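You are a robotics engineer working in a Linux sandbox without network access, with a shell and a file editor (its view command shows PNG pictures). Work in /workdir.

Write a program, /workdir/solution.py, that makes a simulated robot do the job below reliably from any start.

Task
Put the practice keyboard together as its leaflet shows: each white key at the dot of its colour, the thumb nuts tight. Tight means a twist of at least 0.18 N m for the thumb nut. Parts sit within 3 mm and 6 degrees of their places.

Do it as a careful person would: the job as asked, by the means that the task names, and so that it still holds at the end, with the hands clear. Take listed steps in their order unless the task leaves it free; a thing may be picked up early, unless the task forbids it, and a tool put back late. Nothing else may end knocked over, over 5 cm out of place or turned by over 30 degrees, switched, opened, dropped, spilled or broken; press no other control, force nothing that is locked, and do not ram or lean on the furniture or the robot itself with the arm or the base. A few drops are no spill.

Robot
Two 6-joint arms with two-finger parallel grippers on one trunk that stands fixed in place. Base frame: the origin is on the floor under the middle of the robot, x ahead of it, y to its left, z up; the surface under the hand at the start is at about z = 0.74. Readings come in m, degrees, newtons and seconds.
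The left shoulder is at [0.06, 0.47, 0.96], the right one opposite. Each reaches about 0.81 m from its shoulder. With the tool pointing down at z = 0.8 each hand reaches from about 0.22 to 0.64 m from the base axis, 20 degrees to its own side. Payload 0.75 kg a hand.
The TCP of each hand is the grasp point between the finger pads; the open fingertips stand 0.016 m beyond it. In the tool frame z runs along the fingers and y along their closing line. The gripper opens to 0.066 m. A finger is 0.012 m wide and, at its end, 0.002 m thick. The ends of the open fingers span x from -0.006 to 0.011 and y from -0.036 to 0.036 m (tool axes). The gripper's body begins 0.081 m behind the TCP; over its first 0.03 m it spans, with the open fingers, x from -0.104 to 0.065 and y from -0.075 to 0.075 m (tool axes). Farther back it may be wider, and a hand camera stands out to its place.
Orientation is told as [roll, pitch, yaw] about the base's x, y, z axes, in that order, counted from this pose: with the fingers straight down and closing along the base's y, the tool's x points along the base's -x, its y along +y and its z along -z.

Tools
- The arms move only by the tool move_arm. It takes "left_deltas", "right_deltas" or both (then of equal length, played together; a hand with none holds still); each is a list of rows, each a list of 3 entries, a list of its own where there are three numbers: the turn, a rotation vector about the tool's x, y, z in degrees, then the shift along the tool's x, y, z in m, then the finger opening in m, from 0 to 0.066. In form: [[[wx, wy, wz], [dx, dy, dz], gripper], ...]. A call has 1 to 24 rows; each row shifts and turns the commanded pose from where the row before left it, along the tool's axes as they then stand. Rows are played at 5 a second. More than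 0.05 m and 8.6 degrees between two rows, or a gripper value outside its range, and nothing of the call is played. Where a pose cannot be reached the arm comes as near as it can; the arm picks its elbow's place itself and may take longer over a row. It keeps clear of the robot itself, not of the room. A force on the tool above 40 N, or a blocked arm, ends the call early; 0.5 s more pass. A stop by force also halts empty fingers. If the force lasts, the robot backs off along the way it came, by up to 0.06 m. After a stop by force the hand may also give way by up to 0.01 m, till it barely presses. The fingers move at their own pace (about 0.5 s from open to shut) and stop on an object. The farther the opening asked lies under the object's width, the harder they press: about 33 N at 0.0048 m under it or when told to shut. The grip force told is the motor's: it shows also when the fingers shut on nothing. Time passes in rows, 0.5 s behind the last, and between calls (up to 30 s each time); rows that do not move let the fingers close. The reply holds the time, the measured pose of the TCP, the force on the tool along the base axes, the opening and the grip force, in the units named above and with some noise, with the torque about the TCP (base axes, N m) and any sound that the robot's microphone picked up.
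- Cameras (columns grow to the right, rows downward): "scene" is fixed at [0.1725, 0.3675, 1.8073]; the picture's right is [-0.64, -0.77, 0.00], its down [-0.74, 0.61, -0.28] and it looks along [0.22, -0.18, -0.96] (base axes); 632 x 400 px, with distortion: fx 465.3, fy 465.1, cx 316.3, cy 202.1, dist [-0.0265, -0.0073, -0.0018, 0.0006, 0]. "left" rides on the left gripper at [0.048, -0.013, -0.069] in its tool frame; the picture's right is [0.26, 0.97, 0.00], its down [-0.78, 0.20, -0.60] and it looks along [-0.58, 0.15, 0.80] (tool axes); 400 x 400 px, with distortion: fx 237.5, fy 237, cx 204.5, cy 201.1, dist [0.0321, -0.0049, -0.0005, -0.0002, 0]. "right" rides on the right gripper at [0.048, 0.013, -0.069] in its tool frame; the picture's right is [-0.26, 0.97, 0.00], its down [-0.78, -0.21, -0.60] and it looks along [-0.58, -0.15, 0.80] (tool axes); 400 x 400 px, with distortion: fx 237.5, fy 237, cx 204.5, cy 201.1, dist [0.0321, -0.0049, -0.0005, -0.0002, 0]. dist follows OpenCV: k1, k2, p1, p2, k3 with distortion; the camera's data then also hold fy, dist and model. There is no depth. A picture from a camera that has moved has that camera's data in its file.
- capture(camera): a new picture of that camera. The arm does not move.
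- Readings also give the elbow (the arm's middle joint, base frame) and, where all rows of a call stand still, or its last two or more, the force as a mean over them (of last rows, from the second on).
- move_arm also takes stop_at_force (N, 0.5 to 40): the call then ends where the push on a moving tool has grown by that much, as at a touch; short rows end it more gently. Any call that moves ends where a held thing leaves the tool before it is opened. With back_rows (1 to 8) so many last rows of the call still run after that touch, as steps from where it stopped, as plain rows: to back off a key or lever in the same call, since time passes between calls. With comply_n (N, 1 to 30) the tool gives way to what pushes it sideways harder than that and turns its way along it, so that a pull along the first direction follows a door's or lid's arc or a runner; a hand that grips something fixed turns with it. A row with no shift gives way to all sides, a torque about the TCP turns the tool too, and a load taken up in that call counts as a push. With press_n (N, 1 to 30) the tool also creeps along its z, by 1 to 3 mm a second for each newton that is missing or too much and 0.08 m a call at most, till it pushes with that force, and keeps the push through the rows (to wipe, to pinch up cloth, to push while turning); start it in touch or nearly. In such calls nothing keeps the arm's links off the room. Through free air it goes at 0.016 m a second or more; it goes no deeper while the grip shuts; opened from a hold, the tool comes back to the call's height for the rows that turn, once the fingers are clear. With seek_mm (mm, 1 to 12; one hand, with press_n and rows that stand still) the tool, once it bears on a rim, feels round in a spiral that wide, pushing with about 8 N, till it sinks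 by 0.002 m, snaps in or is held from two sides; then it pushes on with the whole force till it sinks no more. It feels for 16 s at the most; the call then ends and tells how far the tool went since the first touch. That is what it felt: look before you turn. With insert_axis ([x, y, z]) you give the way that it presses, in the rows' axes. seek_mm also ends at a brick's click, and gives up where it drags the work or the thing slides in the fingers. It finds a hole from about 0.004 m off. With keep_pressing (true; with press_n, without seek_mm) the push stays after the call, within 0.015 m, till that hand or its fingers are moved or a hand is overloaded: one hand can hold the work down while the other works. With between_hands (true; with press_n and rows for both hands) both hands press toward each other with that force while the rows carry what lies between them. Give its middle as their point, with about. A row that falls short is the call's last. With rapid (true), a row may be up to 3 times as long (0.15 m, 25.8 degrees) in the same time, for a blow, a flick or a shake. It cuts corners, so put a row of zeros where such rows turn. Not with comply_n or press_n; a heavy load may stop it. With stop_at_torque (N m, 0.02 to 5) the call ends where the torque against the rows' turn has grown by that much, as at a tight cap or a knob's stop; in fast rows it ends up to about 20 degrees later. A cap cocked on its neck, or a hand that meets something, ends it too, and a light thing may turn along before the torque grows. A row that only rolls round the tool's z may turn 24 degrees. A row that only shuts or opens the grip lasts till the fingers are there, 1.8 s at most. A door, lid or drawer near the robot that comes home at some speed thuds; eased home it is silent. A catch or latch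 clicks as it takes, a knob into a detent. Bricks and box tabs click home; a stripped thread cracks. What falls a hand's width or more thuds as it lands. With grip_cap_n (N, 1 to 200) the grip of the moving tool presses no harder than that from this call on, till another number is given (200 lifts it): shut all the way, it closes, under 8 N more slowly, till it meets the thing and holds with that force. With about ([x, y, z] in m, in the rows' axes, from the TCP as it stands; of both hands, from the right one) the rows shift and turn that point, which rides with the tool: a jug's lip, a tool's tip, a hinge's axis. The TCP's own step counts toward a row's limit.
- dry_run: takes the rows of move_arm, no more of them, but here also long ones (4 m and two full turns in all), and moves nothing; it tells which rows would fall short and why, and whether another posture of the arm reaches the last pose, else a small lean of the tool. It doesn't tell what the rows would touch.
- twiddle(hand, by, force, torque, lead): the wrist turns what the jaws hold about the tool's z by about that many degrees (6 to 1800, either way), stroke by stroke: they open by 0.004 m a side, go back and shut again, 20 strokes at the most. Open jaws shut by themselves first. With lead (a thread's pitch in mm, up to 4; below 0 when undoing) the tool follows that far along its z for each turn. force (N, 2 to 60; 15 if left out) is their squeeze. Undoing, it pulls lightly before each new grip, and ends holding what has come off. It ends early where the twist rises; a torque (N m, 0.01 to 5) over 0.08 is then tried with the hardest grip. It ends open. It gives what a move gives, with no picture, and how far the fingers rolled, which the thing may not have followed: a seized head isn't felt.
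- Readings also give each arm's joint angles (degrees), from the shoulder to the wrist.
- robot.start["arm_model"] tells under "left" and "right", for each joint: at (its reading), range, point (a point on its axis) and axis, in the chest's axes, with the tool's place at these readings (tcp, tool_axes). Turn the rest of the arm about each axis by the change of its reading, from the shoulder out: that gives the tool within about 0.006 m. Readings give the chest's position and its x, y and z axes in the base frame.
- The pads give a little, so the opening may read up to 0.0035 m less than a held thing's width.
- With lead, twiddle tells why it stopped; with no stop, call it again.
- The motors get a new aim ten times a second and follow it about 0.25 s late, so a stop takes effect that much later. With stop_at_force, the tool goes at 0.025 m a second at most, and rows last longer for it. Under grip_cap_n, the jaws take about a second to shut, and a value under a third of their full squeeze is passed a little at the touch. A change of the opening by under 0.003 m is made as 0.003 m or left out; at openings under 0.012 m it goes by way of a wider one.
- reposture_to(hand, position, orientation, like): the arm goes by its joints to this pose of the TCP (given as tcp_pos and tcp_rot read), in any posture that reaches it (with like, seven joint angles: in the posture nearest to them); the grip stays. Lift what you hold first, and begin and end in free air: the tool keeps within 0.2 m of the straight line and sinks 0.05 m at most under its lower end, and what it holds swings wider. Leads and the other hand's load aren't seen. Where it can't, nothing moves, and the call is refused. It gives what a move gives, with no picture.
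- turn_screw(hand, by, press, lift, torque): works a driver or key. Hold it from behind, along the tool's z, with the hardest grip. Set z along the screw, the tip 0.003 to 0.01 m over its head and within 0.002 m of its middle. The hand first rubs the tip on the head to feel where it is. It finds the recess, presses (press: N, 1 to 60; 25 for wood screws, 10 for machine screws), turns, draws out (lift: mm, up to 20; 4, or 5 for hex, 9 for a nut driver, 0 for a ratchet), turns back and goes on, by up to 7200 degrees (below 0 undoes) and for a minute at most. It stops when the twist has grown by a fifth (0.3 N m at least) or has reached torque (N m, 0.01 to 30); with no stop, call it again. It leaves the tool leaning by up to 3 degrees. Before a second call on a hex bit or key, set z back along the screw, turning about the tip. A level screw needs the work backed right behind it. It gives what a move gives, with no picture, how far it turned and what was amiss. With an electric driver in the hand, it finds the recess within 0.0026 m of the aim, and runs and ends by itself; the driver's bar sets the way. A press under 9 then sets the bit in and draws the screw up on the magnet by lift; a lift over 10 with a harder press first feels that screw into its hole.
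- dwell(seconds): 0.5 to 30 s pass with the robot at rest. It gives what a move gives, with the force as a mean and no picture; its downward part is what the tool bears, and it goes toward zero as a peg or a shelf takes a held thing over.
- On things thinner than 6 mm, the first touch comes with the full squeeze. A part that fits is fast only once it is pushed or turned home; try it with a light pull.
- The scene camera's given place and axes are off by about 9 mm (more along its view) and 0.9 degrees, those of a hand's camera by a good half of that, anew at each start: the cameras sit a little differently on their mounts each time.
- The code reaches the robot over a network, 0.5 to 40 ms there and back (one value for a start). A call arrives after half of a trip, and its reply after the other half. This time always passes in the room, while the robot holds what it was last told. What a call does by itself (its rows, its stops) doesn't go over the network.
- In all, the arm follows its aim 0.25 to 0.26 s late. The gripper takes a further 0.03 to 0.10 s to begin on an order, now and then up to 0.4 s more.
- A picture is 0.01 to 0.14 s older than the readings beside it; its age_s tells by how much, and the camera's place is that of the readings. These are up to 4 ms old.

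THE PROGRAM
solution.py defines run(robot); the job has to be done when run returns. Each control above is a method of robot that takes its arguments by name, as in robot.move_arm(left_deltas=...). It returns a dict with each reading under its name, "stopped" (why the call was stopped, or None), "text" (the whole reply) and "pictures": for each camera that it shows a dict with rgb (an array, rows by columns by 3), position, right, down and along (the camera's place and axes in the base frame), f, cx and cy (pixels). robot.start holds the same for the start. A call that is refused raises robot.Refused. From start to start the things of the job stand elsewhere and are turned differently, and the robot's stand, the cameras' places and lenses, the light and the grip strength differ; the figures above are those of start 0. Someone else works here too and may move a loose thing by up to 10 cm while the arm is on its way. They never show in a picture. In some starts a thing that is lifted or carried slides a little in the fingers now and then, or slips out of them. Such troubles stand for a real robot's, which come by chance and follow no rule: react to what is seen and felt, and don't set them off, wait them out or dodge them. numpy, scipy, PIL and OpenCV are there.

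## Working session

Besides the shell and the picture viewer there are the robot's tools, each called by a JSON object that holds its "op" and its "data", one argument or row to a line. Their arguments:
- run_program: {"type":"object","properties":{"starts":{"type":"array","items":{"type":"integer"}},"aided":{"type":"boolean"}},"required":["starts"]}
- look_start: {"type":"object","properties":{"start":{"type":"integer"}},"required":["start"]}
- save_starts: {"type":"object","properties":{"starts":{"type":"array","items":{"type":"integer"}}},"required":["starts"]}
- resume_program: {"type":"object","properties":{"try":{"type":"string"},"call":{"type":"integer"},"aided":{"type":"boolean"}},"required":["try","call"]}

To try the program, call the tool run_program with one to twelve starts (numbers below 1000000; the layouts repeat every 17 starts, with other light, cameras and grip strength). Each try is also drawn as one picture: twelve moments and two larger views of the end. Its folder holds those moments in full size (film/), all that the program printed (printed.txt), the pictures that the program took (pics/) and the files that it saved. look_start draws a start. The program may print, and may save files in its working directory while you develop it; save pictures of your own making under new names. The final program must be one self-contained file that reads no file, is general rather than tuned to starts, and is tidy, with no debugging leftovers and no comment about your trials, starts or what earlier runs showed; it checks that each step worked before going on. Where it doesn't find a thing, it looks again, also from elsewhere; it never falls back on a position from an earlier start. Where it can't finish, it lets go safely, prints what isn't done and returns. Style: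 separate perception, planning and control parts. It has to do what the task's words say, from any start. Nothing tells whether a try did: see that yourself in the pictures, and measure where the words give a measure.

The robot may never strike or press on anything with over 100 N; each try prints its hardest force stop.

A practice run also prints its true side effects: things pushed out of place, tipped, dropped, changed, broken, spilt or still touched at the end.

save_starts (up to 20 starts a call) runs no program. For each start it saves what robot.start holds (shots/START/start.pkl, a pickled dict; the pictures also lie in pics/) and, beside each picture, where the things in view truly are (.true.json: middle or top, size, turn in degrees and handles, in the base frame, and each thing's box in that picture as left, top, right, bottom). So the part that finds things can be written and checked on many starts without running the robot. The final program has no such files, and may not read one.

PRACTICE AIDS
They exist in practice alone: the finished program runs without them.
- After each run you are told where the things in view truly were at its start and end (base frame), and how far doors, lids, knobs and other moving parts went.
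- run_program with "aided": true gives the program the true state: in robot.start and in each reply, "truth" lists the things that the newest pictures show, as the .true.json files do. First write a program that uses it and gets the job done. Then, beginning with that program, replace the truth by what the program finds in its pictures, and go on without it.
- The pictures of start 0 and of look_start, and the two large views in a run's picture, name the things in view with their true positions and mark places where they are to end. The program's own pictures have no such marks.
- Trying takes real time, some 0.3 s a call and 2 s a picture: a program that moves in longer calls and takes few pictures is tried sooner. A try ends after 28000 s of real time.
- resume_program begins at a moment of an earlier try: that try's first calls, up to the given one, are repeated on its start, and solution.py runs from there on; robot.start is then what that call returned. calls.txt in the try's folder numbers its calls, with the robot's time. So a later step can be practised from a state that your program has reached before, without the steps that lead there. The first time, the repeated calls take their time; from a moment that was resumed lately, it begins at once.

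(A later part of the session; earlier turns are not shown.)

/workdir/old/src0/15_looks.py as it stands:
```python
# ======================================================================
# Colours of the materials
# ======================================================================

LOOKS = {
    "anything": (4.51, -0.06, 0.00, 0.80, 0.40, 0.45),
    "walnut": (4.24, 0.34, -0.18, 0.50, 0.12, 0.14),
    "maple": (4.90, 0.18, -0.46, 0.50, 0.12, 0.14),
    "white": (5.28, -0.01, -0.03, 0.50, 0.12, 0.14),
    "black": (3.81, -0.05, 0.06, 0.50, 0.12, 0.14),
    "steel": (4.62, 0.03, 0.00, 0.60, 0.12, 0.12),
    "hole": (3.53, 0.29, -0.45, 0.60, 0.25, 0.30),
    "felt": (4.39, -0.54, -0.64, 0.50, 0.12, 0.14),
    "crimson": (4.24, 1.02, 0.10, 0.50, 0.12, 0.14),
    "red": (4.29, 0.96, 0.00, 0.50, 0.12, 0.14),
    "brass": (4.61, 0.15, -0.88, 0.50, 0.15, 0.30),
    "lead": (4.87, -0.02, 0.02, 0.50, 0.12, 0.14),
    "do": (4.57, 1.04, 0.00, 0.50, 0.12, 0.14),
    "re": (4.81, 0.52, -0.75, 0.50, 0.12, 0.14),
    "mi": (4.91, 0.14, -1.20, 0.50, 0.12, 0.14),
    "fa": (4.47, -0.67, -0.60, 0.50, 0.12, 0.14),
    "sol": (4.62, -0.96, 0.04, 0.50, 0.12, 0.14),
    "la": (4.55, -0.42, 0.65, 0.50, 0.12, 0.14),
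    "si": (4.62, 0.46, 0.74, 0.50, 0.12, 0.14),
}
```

View /workdir/pics/a.png

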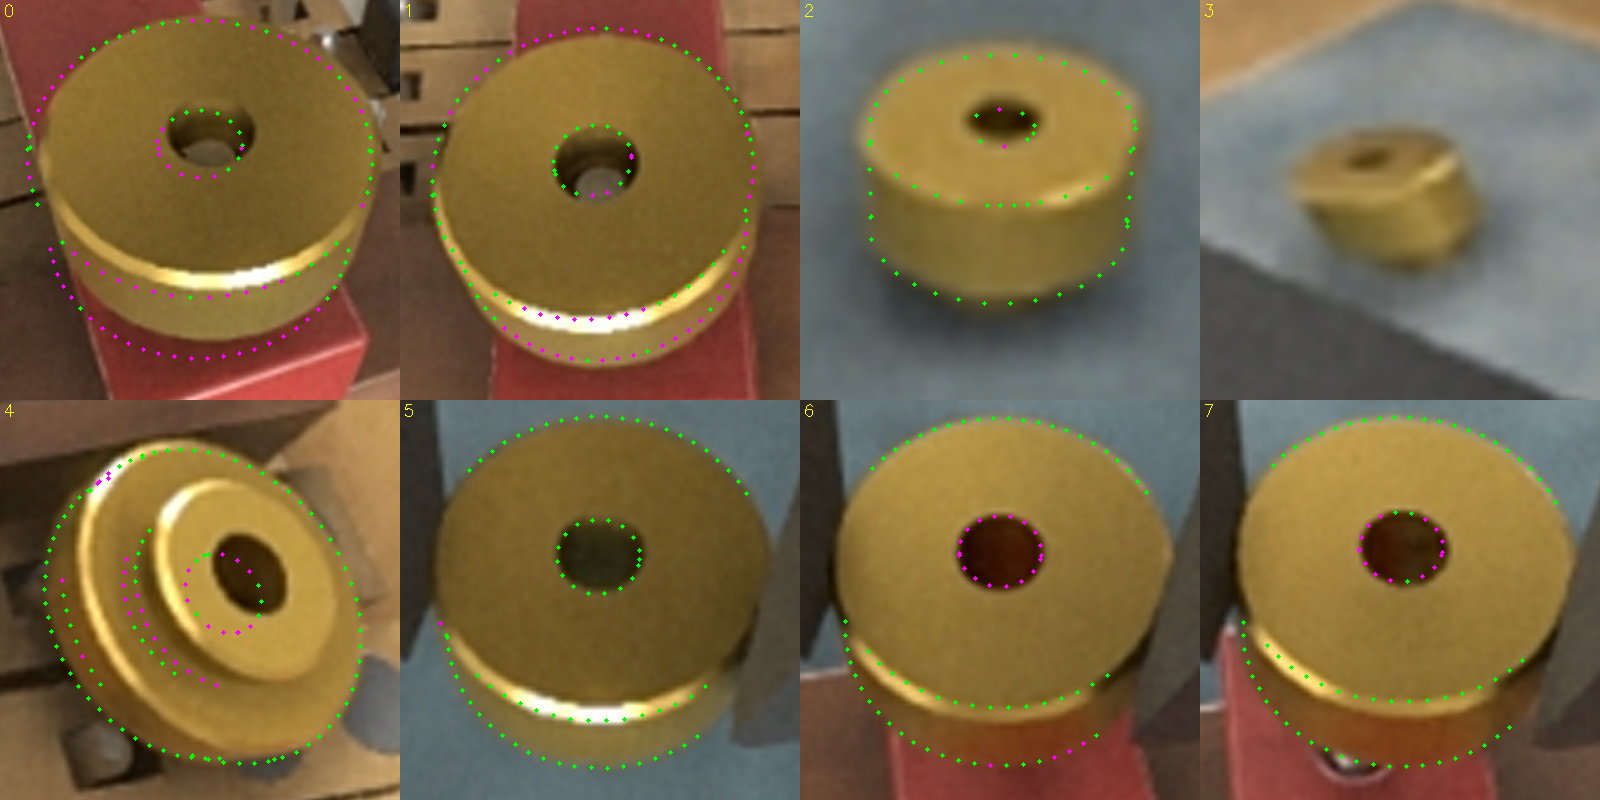

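```bash
cd /workdir && ls /tmp/s1_* ; cat dev/s1.py; sed -i 's/(face\[0\] != face\[1\]) \& (material\[0\] != MATERIAL\["steel"\]))/(face[0] != face[1]) \& ~np.isin(material[0], SHINY))/' src/40_fit.py; echo 'SHINY = (MATERIAL["steel"], MATERIAL["brass"])' >> src/15_looks.py; grep -n SHINY src/*.py
```

```text
/tmp/s1_0.pkl
/tmp/s1_1.pkl
/tmp/s1_11.pkl
/tmp/s1_2.pkl
/tmp/s1_4.pkl
/tmp/s1_7.pkl
from lib import *
for s in map(int,sys.argv[1:]):
    A,V=survey_data(f'006_start{s}');t0=time.time();bed=None;locked=[]
    for a in A.values():
        U=[v for v in V if v.side==a.side][::-1]
        for v in sorted(U,key=lambda v:v.pose[2,2]+(v.tag!='cal')):
            b=find_bed(v,749)
            if b:
                bed=bed or b;v.pose=bed.pose@inverse(b.pose)@v.pose;locked.append(v);U.remove(v);break
        mine=locked[-1:];calibrate(locked,[bed])
        while U:
            v=min(U,key=lambda v:min(np.abs(v.joints-u.joints).sum() for u in mine));U.remove(v);v.pose=v.kinematics.camera(v.joints)
            if lock(v,[bed],10 if len(mine)<3 else 5,4): mine.append(v);locked.append(v);len(mine)<5 and calibrate(locked,[bed])
        calibrate(locked,[bed]);a.gain/=colour_excess(mine,bed);a.gain/=colour_excess(mine,bed);print(s,a.side,len(mine),a.gain)
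    for v in V:
        if v not in locked: v.pose=v.kinematics.camera(v.joints)
        v.hide_fingers(66,9)
    t1=time.time()
    B=Bench();B.bed=bed;B.outline_mat(V);print('mat',B.mat.round().ravel());find_parts(V,B);Lookout(list(A.values()),B)._refine(V);find_parts(V,B);P=B.loose;compare([bed]+P,s)
    print('slack',np.std([slack(v).moved/[1,1,1,DEG,DEG,DEG] for v in locked],0),'time',round(t1-t0,1),round(time.time()-t1,1))
    pickle.dump(([a.gain for a in A.values()],A['left'].kinematics.errors,A['right'].kinematics.errors,[(v.pose,v in locked) for v in V],[(p.name,p.pose) for p in [bed]+P]),open(f'/tmp/s1_{s}.pkl','wb'))
src/15_looks.py:32:SHINY = (MATERIAL["steel"], MATERIAL["brass"])
src/40_fit.py:156:        distinct = (material[0] != material[1]) | ((face[0] != face[1]) & ~np.isin(material[0], SHINY))
```

```bash
cd /workdir; ls; ls runs; wc -l src/*.py dev/*.py
```

```text
__pycache__
dev
mk.sh
old
pics
runs
shots
solution.py
src
start0
002_start2
003_start5
004_start22
004_start39
004_start5
005_start5
006_start0
006_start1
006_start11
006_start2
006_start4
006_start7
007_start0
008_start0
009_start0
009_start3
010_start0
010_start3
011_start0
012_start0
013_start0
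014_start0
015_start0
016_start0
017_start0
018_start0
019_start0
020_start0
021_start0
022_start0
023_start0
    11 src/00_head.py
    74 src/10_space.py
    32 src/15_looks.py
    91 src/20_shapes.py
   103 src/22_kit.py
    74 src/30_kinematics.py
    30 src/32_hand.py
   326 src/40_fit.py
   249 src/45_find.py
    54 src/48_bench.py
   110 src/50_plan.py
   169 src/55_grasp.py
   155 src/70_arm.py
   191 src/75_look.py
   192 src/80_skills.py
     4 dev/a3.py
    33 dev/ba0.py
    35 dev/ba1.py
    50 dev/ba2.py
    19 dev/c1.py
    17 dev/d1.py
    11 dev/d2.py
    13 dev/d3.py
     6 dev/d4.py
    10 dev/draw.py
    19 dev/f1.py
    13 dev/f2.py
    14 dev/f3.py
    46 dev/geo.py
    36 dev/h.py
    10 dev/k1.py
    28 dev/k2.py
    27 dev/kin0.py
    42 dev/lib.py
    10 dev/m1.py
     7 dev/m2.py
    12 dev/o1.py
    35 dev/p1.py
    21 dev/s1.py
     4 dev/show.py
     7 dev/t1.py
     7 dev/t2.py
     7 dev/t3.py
    18 dev/t4.py
    11 dev/v.py
    29 dev/x1.py
    51 dev/x2.py
    20 dev/x3.py
    21 dev/x4.py
    11 dev/x5.py
    21 dev/x6.py
    17 dev/x7.py
    15 dev/x8.py
    25 dev/x9.py
    31 dev/xlib.py
  2674 total
```

```bash
cd /workdir; cat src/70_arm.py src/75_look.py
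```

```text
# ======================================================================
# Control: moving a soft, sticky arm precisely
# ======================================================================

def lead(joints, step):
    """How far ahead of the joints their command has to be, against weight and friction, for them to make a step."""
    load = max(math.sin(joints[1]), 0.0)
    play = np.array([0.1, 0.85 + 0.9 * load, 0.3, 0.1, 0.15, 0.15])
    return (play * np.clip(step / (0.05 * DEG), -1, 1) - (0, 0.2 + 0.6 * load, 0, 0, 0, 0)) * DEG


class Arm:
    """Moves one arm by its joints, leading each by as much as its friction holds it back."""

    def __init__(self, robot, side):
        self.robot, self.side = robot, side
        self.kinematics = Kinematics(robot.start["arm_model"][side], robot.start["chest position"])
        self.correction = np.eye(4)
        self.opening = self.last_opening = WIDE_OPEN
        self._read(robot.start)
        self.command = self.joints.copy()
        camera = View.told_pose(robot.start["pictures"][side])
        self.kinematics.told_mount = inverse(self.kinematics.forward(self.joints)) @ camera
        cast = View(robot.start["pictures"][side], self.kinematics, self.joints, None).finger_colour()
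        self.gain = np.float32((1, 1, 0.96) / cast)
        self.held, self.hold = None, None

    def _read(self, reply):
        self.reply = reply
        rotation = Rotation.from_euler("xyz", reply[self.side + "_tcp_rot"], degrees=True).as_matrix()
        told = pose(rotation, 1000 * np.array(reply[self.side + "_tcp_pos"])) @ FINGERS_DOWN
        coarse = np.delete(reply[self.side + "_joint angles"], 2) * self.kinematics.signs * DEG
        fine = self.kinematics.backward(told)
        self.joints = fine if fine is not None and np.abs(fine - coarse).max() < DEG else coarse
        self.width = 1000 * reply[self.side + "_grip_width"]

    @property
    def tool(self):
        return self.correction @ self.kinematics.tool(self.joints)

    @property
    def holding(self):
        return self.held is not None and self.width > 6

    def solve(self, tool):
        return self.kinematics.joints(inverse(self.correction) @ tool)

    def _rows(self, start, end):
        twist = to_twist(inverse(self.kinematics.forward(start)) @ self.kinematics.forward(end))
        if np.linalg.norm(twist[:3]) > 49 or np.linalg.norm(twist[3:]) > 8.5 * DEG:
            return self._rows(start, (start + end) / 2) + self._rows((start + end) / 2, end)
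        return [[(twist[3:] / DEG).tolist(), (twist[:3] / 1000).tolist(), self.opening / 1000]]

    def _send(self, commands, **options):
        commands = [self.command] * (self.opening != self.last_opening) + commands
        rows = [row for pair in zip([self.command, *commands], commands) for row in self._rows(*pair)]
        self.command, self.last_opening = commands[-1].copy(), self.opening
        for first in range(0, len(rows), 24):
            self._read(self.robot.move_arm(**{self.side + "_deltas": rows[first:first + 24]}, **options))
            if self.reply["stopped"] or "out of reach" in self.reply["text"]:
                self.command = self.joints.copy()
                return False
        return True

    def follow(self, path, touching=False, **options):
        """Goes through joint readings, one a row. Returns whether nothing stopped it.

        Unless the hand is touching something, its miss tells how far the robot's command has drifted.
        """
        leads = np.array([lead(after, after - before) for before, after in zip([self.joints, *path], path)])
        if not self._send([self.joints + leads[0]] * (len(path) > 1) + list(path + leads), **options):
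            return False
        if not touching:
            self.command -= 0.5 * np.clip(wrap(path[-1] - self.joints), -DEG, DEG)
        return True

    def steer(self, tools, touching=False, **options):
        """Goes through tool poses, one a row."""
        path = [self.solve(tool) for tool in tools]
        if any(joints is None for joints in path) or np.abs(np.diff([self.joints, *path], axis=0)).max() > 40 * DEG:
            return False
        return self.follow(path, touching, **options)

    def sweep(self, *stations):
        """Goes smoothly through stations in joint space."""
        path = np.concatenate([np.linspace(a, b, 12) for a, b in zip([self.joints, *stations], stations)])
        tools = [self.kinematics.forward(joints) for joints in path]
        twists = np.array([to_twist(inverse(a) @ b) for a, b in zip(tools, tools[1:])])
        rows = np.maximum(np.linalg.norm(twists[:, :3], axis=1) / 36, np.linalg.norm(twists[:, 3:], axis=1) / (7.5 * DEG))
        progress = np.r_[0, np.cumsum(rows + 1e-9)]
        pace = np.cumsum(np.r_[0.4, np.ones(int(progress[-1])), 0.5, 0.15])
        marks = pace / pace[-1] * progress[-1]
        return self.follow(list(np.column_stack([np.interp(marks, progress, column) for column in path.T])))

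    def glide(self, tool, step=12.0, touching=False):
        """Goes straight to a tool pose, in rows of about `step` mm that get shorter toward the end."""
        start = self.tool
        twist = to_twist(inverse(start) @ tool)
        count = int(max(np.linalg.norm(twist[:3]) / step, np.linalg.norm(twist[3:]) / (4 * DEG)) * 1.4) + 1
        return self.steer([blend(start, tool, 1 - (1 - k / count) ** 1.6) for k in range(1, count + 1)], touching)

    def miss(self, tool):
        """The way from the fingertips to where they would be at this tool pose."""
        return apply(tool, (0, 0, FINGER_TIP)) - apply(self.tool, (0, 0, FINGER_TIP))

    def settle(self, tool, sideways, upright, tries=4):
        """Goes to a tool pose in free air, again and again till it is there within these tolerances."""
        for _ in range(tries):
            if not self.glide(tool):
                return False
            miss = np.linalg.norm(self.miss(tool) / (sideways, sideways, upright))
            if miss < 1:
                break
        return miss < 2.5

    def sink(self, tool):
        """Goes slowly down to a tool pose where it may touch something, and makes up for a little of its lag."""
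        arrived = self.glide(tool, 3, touching=True)
        lag = min(-self.miss(tool)[2], 2.5)
        return arrived and (lag < 1 or self.steer([shift(z=-lag) @ tool], touching=True))

    def lift(self, height, step=12.0):
        """Goes straight up, and in toward the shoulder where the reach ends."""
        start = self.tool
        straight = next((up for up in np.arange(height, 0, -5) if self.solve(shift(z=up) @ start) is not None), 0)
        if straight > 0:
            self.glide(shift(z=straight) @ start, step)
        if straight < height:
            self.sweep(raised(self.kinematics, self.joints, height - straight))

    def grip(self, opening):
        self.opening = float(np.clip(opening, 0, WIDE_OPEN))
        self._send([self.command])

    def travel(self, joints, ceiling):
        """Goes to a far posture, over everything that is lower than the ceiling."""
        load = apply(self.hold, self.held.shape.corners) if self.held else np.zeros((0, 3))
        self.correction = np.eye(4)
        return self.sweep(*way_over(self.kinematics, self.joints, joints, load, ceiling))

    def picture(self):
        """A new view of this hand's camera."""
        view = View(self.robot.capture(camera=self.side)["pictures"][self.side], self.kinematics, self.joints, self.gain)
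        view.pose = self.correction @ view.pose
        view.hide_fingers(self.width)
        return view

    def trust(self, view):
        """Takes the hand to be where the fit of its newest view says."""
        self.correction = view.pose @ inverse(self.kinematics.camera(view.joints))

    @property
    def parked(self):
        return self.kinematics.backward(shift(330, 0.9 * self.kinematics.shoulder[1], 1010) @ FINGERS_DOWN)


# ======================================================================
# Control: looking around
# ======================================================================

class Trouble(Exception):
    """A step didn't work out as it should."""


class Lookout:
    """Takes the hands to where they are needed, one at a time, and keeps the bench up to date from their cameras."""

    def __init__(self, arms, bench):
        self.arms, self.bench = arms, bench

    def park(self, arm):
        if np.abs(arm.joints - arm.parked).max() > 8 * DEG:
            arm.travel(arm.parked, self.bench.level + HIGH_ENOUGH)

    def send(self, arm, joints):
        """Takes one arm to a posture, with the other out of its way."""
        for other in self.arms:
            if other is not arm:
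                self.park(other)
        if joints is None or not arm.travel(joints, self.bench.level + HIGH_ENOUGH):
            raise Trouble(f"the {arm.side} arm did not get through")

    def look_at(self, arm, target, distances, used=()):
        """A view of a target from a good place; None if the arm has none."""
        directions = [unit(target - view.pose[:3, 3]) for view in used]
        joints, _ = best_vantage(arm.kinematics, arm.joints, np.array(target), self.bench.level, distances, directions)
        if joints is None:
            return None
        arm.opening = WIDE_OPEN
        self.send(arm, joints)
        return arm.picture()

    def scan(self, arm, offset=0):
        """Views of the arm's half of the table."""
        side = np.sign(arm.kinematics.shoulder[1])
        rows = [(x, side * (y - offset), self.bench.level)
                for k, y in enumerate((560, 400, 230, 60)[int(side < 0):]) for x in (320, 510)[::(-1) ** k]]
        return [view for view in (self.look_at(arm, target, (270,)) for target in rows) if view]

    def survey(self):
        """Finds the bed, learns each arm's errors from many looks at it, and finds the parts."""
        bench, views, locked = self.bench, [], []
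        for arm in self.arms:
            views += self.scan(arm)
        for arm in self.arms[::-1]:
            views += self._study_bed(arm, views, locked)
        for view in views:
            view.pose = view.pose if view in locked else view.kinematics.camera(view.joints)
            view.hide_fingers(WIDE_OPEN, 9)
        bench.outline_mat(views)
        find_parts(views, bench)
        self._refine(views)
        find_parts(views, bench)

    def _first_lock(self, views):
        """One of these views that shows the bed well, set in the bed's world."""
        for view in sorted(views, key=lambda view: -surface_odds(view)[..., SURFACES.index("walnut")].sum())[:6]:
            view.hide_fingers(WIDE_OPEN, 16)
            bed = find_bed(view, self.bench.level)
            if bed:
                self.bench.bed = self.bench.bed or bed
                view.pose = self.bench.bed.pose @ inverse(bed.pose) @ view.pose
                return view
        return None

    def _study_bed(self, arm, earlier, locked):
        """Takes varied views of the bed and calibrates the arm on them. Adds those that show the bed to `locked`."""
        bench, side = self.bench, np.sign(arm.kinematics.shoulder[1])
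        for other in [None] + self.arms:
            if not bench.bed:
                self._first_lock(self.scan(other, 85) if other else earlier)
        if not bench.bed:
            raise Trouble("the key bed is nowhere to be seen")
        target = apply(bench.bed.pose, (-25, 0, BED_TOP))
        target[1] = side * max(side * target[1] + 25, -50)
        views = []
        for joints in varied_vantages(arm.kinematics, [target], bench.level, 8)[::-1 if arm.joints[5] > 0 else 1]:
            self.send(arm, joints)
            views.append(arm.picture())
        waiting = [view for view in views + earlier if view.kinematics is arm.kinematics]
        own = [self._first_lock(waiting)]
        if own[0] is None:
            raise Trouble(f"the {arm.side} camera does not find the key bed")
        waiting.remove(own[0])
        arm.gain /= colour_excess(own, bench.bed)
        calibrate(locked + own, [bench.bed])
        while waiting:
            view = min(waiting, key=lambda view: min(np.abs(view.joints - known.joints).sum() for known in own))
            waiting.remove(view)
            view.pose = arm.kinematics.camera(view.joints)
            view.hide_fingers(WIDE_OPEN, 16)
            if lock(view, [bench.bed], 10 if len(own) < 4 else 5, 4):
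                own.append(view)
                if len(own) < 5:
                    calibrate(locked + own, [bench.bed])
        locked += own
        calibrate(locked, [bench.bed])
        arm.gain /= colour_excess(own, bench.bed)
        trace("calibrated", arm.side, len(own), arm.kinematics.errors.round(2), arm.gain.round(2))
        return views

    def _refine(self, views):
        """Calibrates once more, with the parts that lie flat on the mat as further landmarks."""
        bench = self.bench
        flat = [part for part in bench.loose if part.pose[2, 2] > 0.997 and abs(apply(part.pose, part.shape.middle * (1, 0, 0))[2] - bench.level) < 4]
        for part in flat:
            middle = part.shape.middle * (1, 1, 0)
            part.pose = shift(*part.middle[:2], bench.level) @ turn_z(heading(part.pose)) @ shift(*-middle)
        landmarks = [bench.bed] + flat
        for reach in (6, 3):
            calibrate(views, landmarks, reach)
        for view in views:
            view.hide_fingers(WIDE_OPEN)
        trace("refined", [arm.kinematics.errors.round(2) for arm in self.arms], np.std([slack(v).moved / [1, 1, 1, DEG, DEG, DEG] for v in views], 0).round(2))

    def sight_part(self, arm, part):
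        """Looks at a loose part from where the hand is. Returns whether it lies about where it was believed to."""
        view, others = arm.picture(), self.bench.apart_from(part)
        freedom = resting([part], 12, 5, lift=1.5, tilt=0.3)
        rating = rate([view], part, others, (12, 6, 3), freedom)
        trace_view(view, [part], "part %s %.2f %s" % (part.name, rating, freedom.moved[:3].round(1)))
        return rating > LIKELY

    def _fit_load(self, arm, view, holds):
        """Tries ways in which the part may sit in the fingers, and keeps the best. Returns whether any of them fits."""
        part, pad, best = arm.held, shift(PAD_MIDDLE, 0, 10), (0.0, arm.hold)
        slides = [pad @ shift(x, 0, z) @ turn_y(pitch * DEG) @ inverse(pad) @ arm.hold
                  for x, z in ((0, 0), (0, 5), (7, 0), (-7, 0)) for pitch in (0, -6, 6, -13, 13, -21, 21)]
        for hold in [arm.hold, *holds, *slides[1:]]:
            part.pose = arm.tool @ hold
            support = fit_edges([view], [part], [in_hand(part, arm.tool, 1.5)], reaches=(12, 6, 3), spacing=4)[part]
            rating = support.share * support.count / (support.count + 4) + 0.06 * (hold is arm.hold)
            best = max(best, (rating, inverse(arm.tool) @ part.pose), key=lambda entry: entry[0])
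            if rating > 0.76:
                break
        trace("load", part.name, round(best[0], 2), brief(best[1] @ inverse(arm.hold)), arm.width)
        arm.hold = best[1]
        part.pose = arm.tool @ arm.hold
        trace_view(view, [part], "load")
        return best[0] > 0.45

    def sight_load(self, arm, holds=()):
        """Measures how the part sits in the fingers."""
        if not arm.holding or not self._fit_load(arm, arm.picture(), holds):
            raise Trouble(f"the {arm.held.name} has slipped")

    def sight_bed(self, arm, first=False):
        """Measures where the hand and its load are over the bed."""
        part, bench = arm.held, self.bench
        if not arm.holding:
            raise Trouble(f"the {part.name} has slipped")
        view = arm.picture()
        if not self._fit_load(arm, view, ()):
            raise Trouble(f"the {part.name} has slipped")
        camera, load = slack(view), in_hand(part, arm.tool, 0.5)
        camera.members.append(part)
        # Once the keys hide the bed, they stand in for it, each with the play that it has on its pins.
        stand_ins = [Part(other.name, other.pose) for other in bench.fitted if part.kind not in ("key", "sharp")]
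        landmarks = [bench.bed] + stand_ins
        freedoms = [camera, load] + [resting([other], 0.7, 0.4, 0.3, 0.4) for other in stand_ins]
        freedoms.append(resting(landmarks + bench.fitted, 1.5 if first else 0.6, 0.4 if first else 0.2, 1e-3, 1e-4))
        support = fit_edges([view], landmarks + [part], freedoms, [] if stand_ins else bench.fitted,
                            (12, 6, 3) if first else (5, 3), spacing=6 if stand_ins else 4)
        found = pooled([support[landmark] for landmark in landmarks])
        trace_view(view, [bench.bed, part] + (stand_ins or bench.fitted), "bed %.2f %d all %.2f %d load %.2f %d %s" % (*support[bench.bed], *found, *support[part], (camera.moved / [1, 1, 1, DEG, DEG, DEG]).round(1)))
        if found.share < (0.5 if first else 0.25):
            raise Trouble("the key bed is not where it was")
        arm.trust(view)
        arm.hold = inverse(arm.tool) @ part.pose

    def sight_seated(self, arm, part, seat):
        """Measures a part that was let go over its seat. Returns how far it is off the seat; infinite if it isn't seen."""
        view, bench = arm.picture(), self.bench
        others = [other for other in bench.fitted if other is not part]
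        fit_edges([view], [bench.bed], [slack(view)], others + [part], (6, 3))
        middle, rated = shift(*part.shape.middle), []
        for lift, pitch in ((0, 0), (6, 0), (12, 0), (18, 0), (9, 5), (9, -5), (25, 0), (25, 5), (20, -12)):
            part.pose = bench.bed.pose @ shift(z=lift) @ seat @ middle @ turn_y(pitch * DEG) @ inverse(middle)
            rating = rate([view], part, [bench.bed] + others, (7, 3), resting([part], 1.0, 0.8, lift=2.5, tilt=1.0))
            rated.append((rating, part.pose))
            if rating > SURE:
                break
        rating, part.pose = max(rated, key=lambda entry: entry[0])
        off = inverse(bench.bed.pose @ seat @ middle) @ part.pose @ middle
        trace_view(view, [bench.bed] + others + [part], "seated %.2f %s" % (rating, brief(off)))
        return np.linalg.norm(off[:3, 3] * (0.6, 1, 1)) if rating > 0.45 else np.inf
```

```bash
cd /workdir; cat src/80_skills.py; cat dev/x9.py; cat dev/x8.py; cat dev/rs.sh; cat mk.sh
```

```text
# ======================================================================
# Control: taking, setting down and fitting parts
# ======================================================================

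class Lowering:
    """Brings the part in one hand down over its pins, first one pin and then the other."""

    def __init__(self, lookout, arm, step, goal):
        self.lookout, self.bench, self.arm, self.part = lookout, lookout.bench, arm, arm.held
        self.seat = inverse(self.bench.bed.pose) @ goal
        self.seat[2, 3] = step.seat[2, 3]
        camera = apply(self.seat @ inverse(arm.hold), arm.kinematics.mount[:3, 3])
        self.pins = np.array(sorted(step.pins, key=lambda pin: (-pin[2], np.linalg.norm(pin - camera))))
        self.span = self.pins[-1] - self.pins[0]
        # Where both pins are equally high, the part is tilted so that it meets the second one later.
        self.tilt = np.cross(self.span, UP) * max(0.0, 6 + self.span[2]) / max(self.span @ self.span, 1)

    def over(self, height, aside=(0, 0), swing=0.0, tilted=1.0):
        """The tool pose that holds the first hole at a height over its pin, shifted aside or swung about the pin."""
        pivot = shift(*self.pins[0, :2], self.seat[2, 3])
        turn = pivot @ turn_z(swing) @ from_twist(np.r_[0, 0, 0, tilted * self.tilt]) @ inverse(pivot)
        return self.bench.bed.pose @ shift(*aside, height - self.seat[2, 3]) @ turn @ self.seat @ inverse(self.arm.hold)

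    @property
    def holes(self):
        """Where the lower ends of the part's holes were last seen, in the bed's frame."""
        holes = self.pins * (1, 1, 0) + UP * self.seat[2, 3]
        return apply(inverse(self.bench.bed.pose) @ self.part.pose @ inverse(self.seat), holes)

    @property
    def height(self):
        return self.holes[0, 2]

    def depths(self):
        """Looks, and returns how deep each pin is in its hole; zero or less where it isn't in."""
        self.lookout.sight_bed(self.arm)
        offsets = self.pins - self.holes
        trace("  holes", (-offsets).round(1).tolist(), self.arm.reply[self.arm.side + "_ft_force"])
        return offsets[:, 2] * (np.linalg.norm(offsets[:, :2], axis=1) < 4)

    def approach(self):
        arm, top = self.arm, self.pins[0, 2]
        self.lookout.send(arm, above(arm.kinematics, self.over(top), 38))
        self.lookout.sight_bed(arm, first=True)

    def meet_first_pin(self):
        arm, top = self.arm, self.pins[0, 2]
        for radius in (0.0, 1.1, 1.9, 1.1, 2.7):
            arm.glide(self.over(top + 5))
            self.depths()
            if not arm.settle(self.over(top + 2.5), 0.8, 1.3):
                continue
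            for height in (1.0, -0.5, -2.0):
                arm.steer([self.over(top + height + 1.5 * (1 - share), radius * sway) for share, sway in circling(10 if radius else 1)], True)
                trace("    step", arm.miss(self.over(top + height)).round(1), arm.reply[arm.side + "_ft_force"])
            arm.sink(self.over(top - 4.5))
            if self.depths()[0] > 2.2:
                return
        raise Trouble(f"the {self.part.name} does not find its pin")

    def slide(self, end, tilted=1.0):
        """Takes the part along its pins to a height, in short steps, and jiggles it past the step in a stud."""
        arm, height, binds = self.arm, self.height, 0
        while height != end:
            height = max(end, height - 9, SHANK_TOP - 6 if height > SHANK_TOP - 3 else end)
            arm.glide(self.over(height, tilted=tilted), 3, touching=True)
            if arm.miss(self.over(height, tilted=tilted))[2] < -3.3:
                binds += 1
                self.depths()
                if binds > 8:
                    raise Trouble(f"the {self.part.name} binds on its pin")
                height = self.height
                self.jiggle(height, tilted, binds)
                self.depths()

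    def jiggle(self, height, tilted, bearing):
        """Rubs the part to and fro over whatever holds it up, with a growing push."""
        self.arm.steer([self.over(height - 4 * share, (1.8 + 1.5 * share) * sway, 0, tilted)
                        for share, sway in crisscross(23, bearing)], True)

    def meet_second_pin(self, lowest):
        arm, (first, second) = self.arm, self.pins[:, 2]
        start, end = min(first - 4, second + 3), max(lowest, second - 9)
        clear_of_neighbour = 0.6 * DEG * (self.part.kind == "key")
        for radius in (0.7, 1.4, 2.2, 3.0) + (4.0,) * (self.part.kind == "rail"):
            self.slide(start)
            reach = radius / np.linalg.norm(self.span[:2]) + 0.15 * DEG
            arm.steer([self.over(start + (end - start) * share, (0, 0), clear_of_neighbour * share + reach * sway[1], 1 - share)
                       for share, sway in wiggle(22)], True)
            if self.depths().min() > 2.6:
                return
        raise Trouble(f"the {self.part.name} does not go down")

    def lowest(self):
        """The lowest height to which the hand can take the part and still open."""
        heights = self.seat[2, 3] + np.arange(0.5, 17)
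        rooms = [hand_room(self.over(height, tilted=0), self.arm.width + 5, self.bench.apart_from(self.part), 0) for height in heights]
        return max([heights[0]] + [height + 1 for height, clear in zip(heights, rooms) if clear < 0.7])


class Fitter:
    """The hands' skills."""

    def __init__(self, lookout):
        self.lookout, self.bench = lookout, lookout.bench

    def widest_opening(self, tool, width, part):
        """The opening that leaves the fingers most room between a part and its neighbours."""
        others = self.bench.apart_from(part)
        return width + 2 * max((9, 7, 5, 4, 3), key=lambda gap: min(gap, hand_room(tool, width + 2 * gap, others, 0)))

    def take(self, move):
        """Picks a loose part up."""
        arm, part, grasp = move.arm, move.part, move.grasp
        part.pose = min((part.pose @ turn for turn in symmetries(part.name)), key=lambda like: np.abs(like - move.start).sum())
        grip = inverse(part.pose) @ move.start @ grasp.tool
        arm.opening = WIDE_OPEN
        self.lookout.send(arm, above(arm.kinematics, part.pose @ grip, 50))
        if not self.lookout.sight_part(arm, part):
            raise Trouble(f"the {part.name} is not where it was")
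        tool = part.pose @ grip
        arm.opening = self.widest_opening(tool, grasp.width, part)
        if not (arm.settle(shift(z=26) @ tool, 1.5, 4) and arm.glide(shift(z=3) @ tool, 6) and arm.miss(tool)[2] > -8
                and arm.settle(tool, 1.3, 1.8, 3)):
            raise Trouble(f"the fingers do not get down to the {part.name}")
        arm.grip(0)
        trace("gripped", arm.width, arm.miss(tool).round(1), arm.reply[arm.side + "_gripper_force"])
        missed = from_twist(to_twist(inverse(arm.tool) @ tool) * (1, 0, 1, 0, 1, 0))
        if not -4.5 < arm.width - grasp.width < 6:
            raise Trouble(f"the fingers did not close on the {part.name}")
        arm.held, arm.hold = part, missed @ inverse(grasp.tool)
        arm.lift(45)
        self.lookout.sight_load(arm, [missed @ blend(inverse(grasp.tool), inverse(grip), share) for share in (1, 0.5)])

    def let_go(self, arm):
        """Opens the fingers just enough, and takes the hand up."""
        part, arm.held = arm.held, None
        part.pose = arm.tool @ arm.hold
        arm.grip(self.widest_opening(arm.tool, arm.width, part))
        arm.glide(shift(z=22) @ arm.tool, 6)
        arm.lift(25)
        arm.grip(WIDE_OPEN)

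    def put_down(self, move):
        """Lays the held part on the mat."""
        arm, part, level = move.arm, move.part, self.bench.level
        self.lookout.send(arm, above(arm.kinematics, move.goal @ move.grasp.tool, 45))
        self.lookout.sight_load(arm)
        for tool in (move.goal @ inverse(arm.hold), move.goal @ move.grasp.tool):
            points = np.vstack([apply(arm.hold, part.shape.corners), hand_points(round(arm.width))[0]])
            tool = shift(z=level - apply(tool, points)[:, 2].min()) @ tool
            if arm.solve(tool) is not None and hand_room(tool, arm.width, self.bench.apart_from(part), 0) > -3:
                break
        if not (arm.glide(shift(z=6) @ tool) and arm.glide(tool, 3, touching=True)):
            raise Trouble(f"the {part.name} does not get down to the mat")
        self.let_go(arm)
        flat = part.shape.middle * (1, 1, 0)
        part.pose = shift(*part.middle[:2], level) @ turn_z(heading(part.pose)) @ shift(*-flat)

    def press(self, arm, part, seat, tool):
        """Pushes a part home with the shut fingers, at the place where they held it."""
        home = self.bench.bed.pose @ seat
        tip = apply(inverse(home) @ tool, (PAD_MIDDLE, 0, FINGER[0, 0]))
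        top = 60 - min(part.shape.cast(np.array([tip[0], 0, 60]), -UP[None])[0][0], 60)
        tool = shift(z=top - tip[2]) @ tool
        arm.grip(0)
        arm.glide(shift(z=16) @ tool)
        arm.steer([shift(*0.8 * sway, 14 - 18 * share) @ tool for share, sway in wiggle(20)], True)
        arm.lift(38)
        arm.grip(WIDE_OPEN)

    def seat(self, move, step):
        """Lowers the held part on to its pins, lets it go and sees that it is home."""
        arm, part = move.arm, move.part
        lowering = Lowering(self.lookout, arm, step, move.goal)
        lowering.approach()
        lowering.meet_first_pin()
        lowering.meet_second_pin(lowering.lowest())
        tool = lowering.over(lowering.lowest(), tilted=0)
        arm.sink(tool)
        trace("release", lowering.lowest() - step.seat[2, 3], arm.miss(tool).round(1))
        self.let_go(arm)
        for presses_left in (2, 1, 0):
            off = self.lookout.sight_seated(arm, part, lowering.seat)
            if off < 2.2:
                part.pose = self.bench.bed.pose @ lowering.seat
                return
            if off > 20 or not presses_left:
                raise Trouble(f"the {part.name} is not in its seat")
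            self.press(arm, part, lowering.seat, tool)
def run(robot):
    robot=Counted(robot);arms,bench=load_state(robot,STATE);look=Lookout(arms,bench);F=Fitter(look)
    try:
        step=STEPS[15]
        m=next_move(arms,bench,step);trace('STEP',step.name,m.arm.side,m.final,round(m.cost,1),brief(m.grasp.tool))
        F.take(m);arm=m.arm;p=m.part
        a0,a1=stroke_range(arm,bench,step,m.grasp);trace('range',a0/DEG,a1/DEG);mid=(a0+a1)/2;a0,a1=mid+90*DEG,mid-90*DEG
        L=Lowering(look,arm,step,bench.bed.pose@step.seat@turn_z(a0));L.approach();top=84
        arm.glide(L.over(top+5));L.depths();arm.settle(L.over(top+2.5),0.6,1.3)
        arm.glide(L.over(top-9),2,True);L.depths();h=L.height
        def T(a,h): return bench.bed.pose@shift(*step.pins[0][:2],h)@turn_z(a)@m.grasp.tool
        for k in range(24):
            arm.opening=0
            ok=arm.steer([T(a,h-1) if k else L.over(h-2,swing=a-a0) for a in np.linspace(a0,a1,23)[1:]],True,stop_at_torque=0.3)
            trace('stroke',k,ok,round(wrap(heading(inverse(bench.bed.pose)@arm.tool@inverse(m.grasp.tool))-a1)/DEG),arm.miss(T(a1,h)).round(1),arm.reply['left_ft_force'],arm.reply['left_wrist_torque'],arm.width)
            if not ok:
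                save_state(arms,bench,'stop');pickle.dump((a0,a1,h,arm.correction),open('extra_%d.pkl'%Counted.n,'wb'))
                if h<71: break
            arm.held=None;arm.opening=38;now=a1+(heading(inverse(bench.bed.pose)@arm.tool@inverse(m.grasp.tool))-a1+1)%(2*np.pi)-1
            arm.steer([T(a,h) for a in np.linspace(now,a0,23)[1:]])
            v=arm.picture();p.pose=bench.bed.pose@shift(*step.pins[0][:2],h);B=[bench.bed]+bench.fitted+[p]
            su=fit_edges([v],B,[slack(v),resting(B,1,0.3,1e-3,1e-4),resting([p],0.3,0.1,lift=2,tilt=0.5)],(),(7,3),5);arm.trust(v)
            h=(inverse(bench.bed.pose)@p.pose)[2,3];trace_view(v,B,'nut %.2f %s miss %s'%(su[p].share,brief(inverse(bench.bed.pose)@p.pose),arm.miss(T(a0,h)).round(1)))
            if np.linalg.norm(arm.miss(T(a0,h)))>1.5: arm.glide(T(a0,h))
    except Exception: print(traceback.format_exc()[-600:])
def run(robot):
    robot=Counted(robot);arms,bench=load_state(robot,STATE);look=Lookout(arms,bench);F=Fitter(look)
    for p,st in zip(bench.fitted,STEPS): p.pose=bench.bed.pose@st.seat
    for p in bench.loose:
        if p.lowest<bench.floor(p.middle)-2: p.pose=shift(3,0,bench.level-p.lowest)@p.pose
    try:
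        for step in STEPS[len(bench.fitted):UPTO]:
            while True:
                m=next_move(arms,bench,step);trace('STEP',step.name,m.arm.side,m.final,round(m.cost,1),brief(m.grasp.tool))
                F.take(m)
                if m.final: break
                F.put_down(m);save_state(arms,bench,'relay')
            F.seat(m,step);bench.loose.remove(m.part);bench.fitted.append(m.part);save_state(arms,bench,step.name)
        for a in arms: look.park(a)
    except Exception: print(traceback.format_exc()[-600:])
#!/bin/bash
# rs.sh RUNDIR CALL UPTO [driver]: builds solution.py to resume
cd /workdir; ls runs/$1/state_$2.pkl && echo "STATE='$1/state_$2.pkl';UPTO=$3" > /tmp/st.py && ./mk.sh dev/h.py /tmp/st.py dev/${4:-x8}.py; date
#!/bin/bash
# mk.sh [dev files]: builds solution.py
cd /workdir; if [ $# -gt 0 ]; then (echo "import os; os.environ['OPENBLAS_NUM_THREADS']='1'"; cat src/*.py "$@") > solution.py; else cat src/*.py > solution.py; fi; python3 -m py_compile solution.py
```

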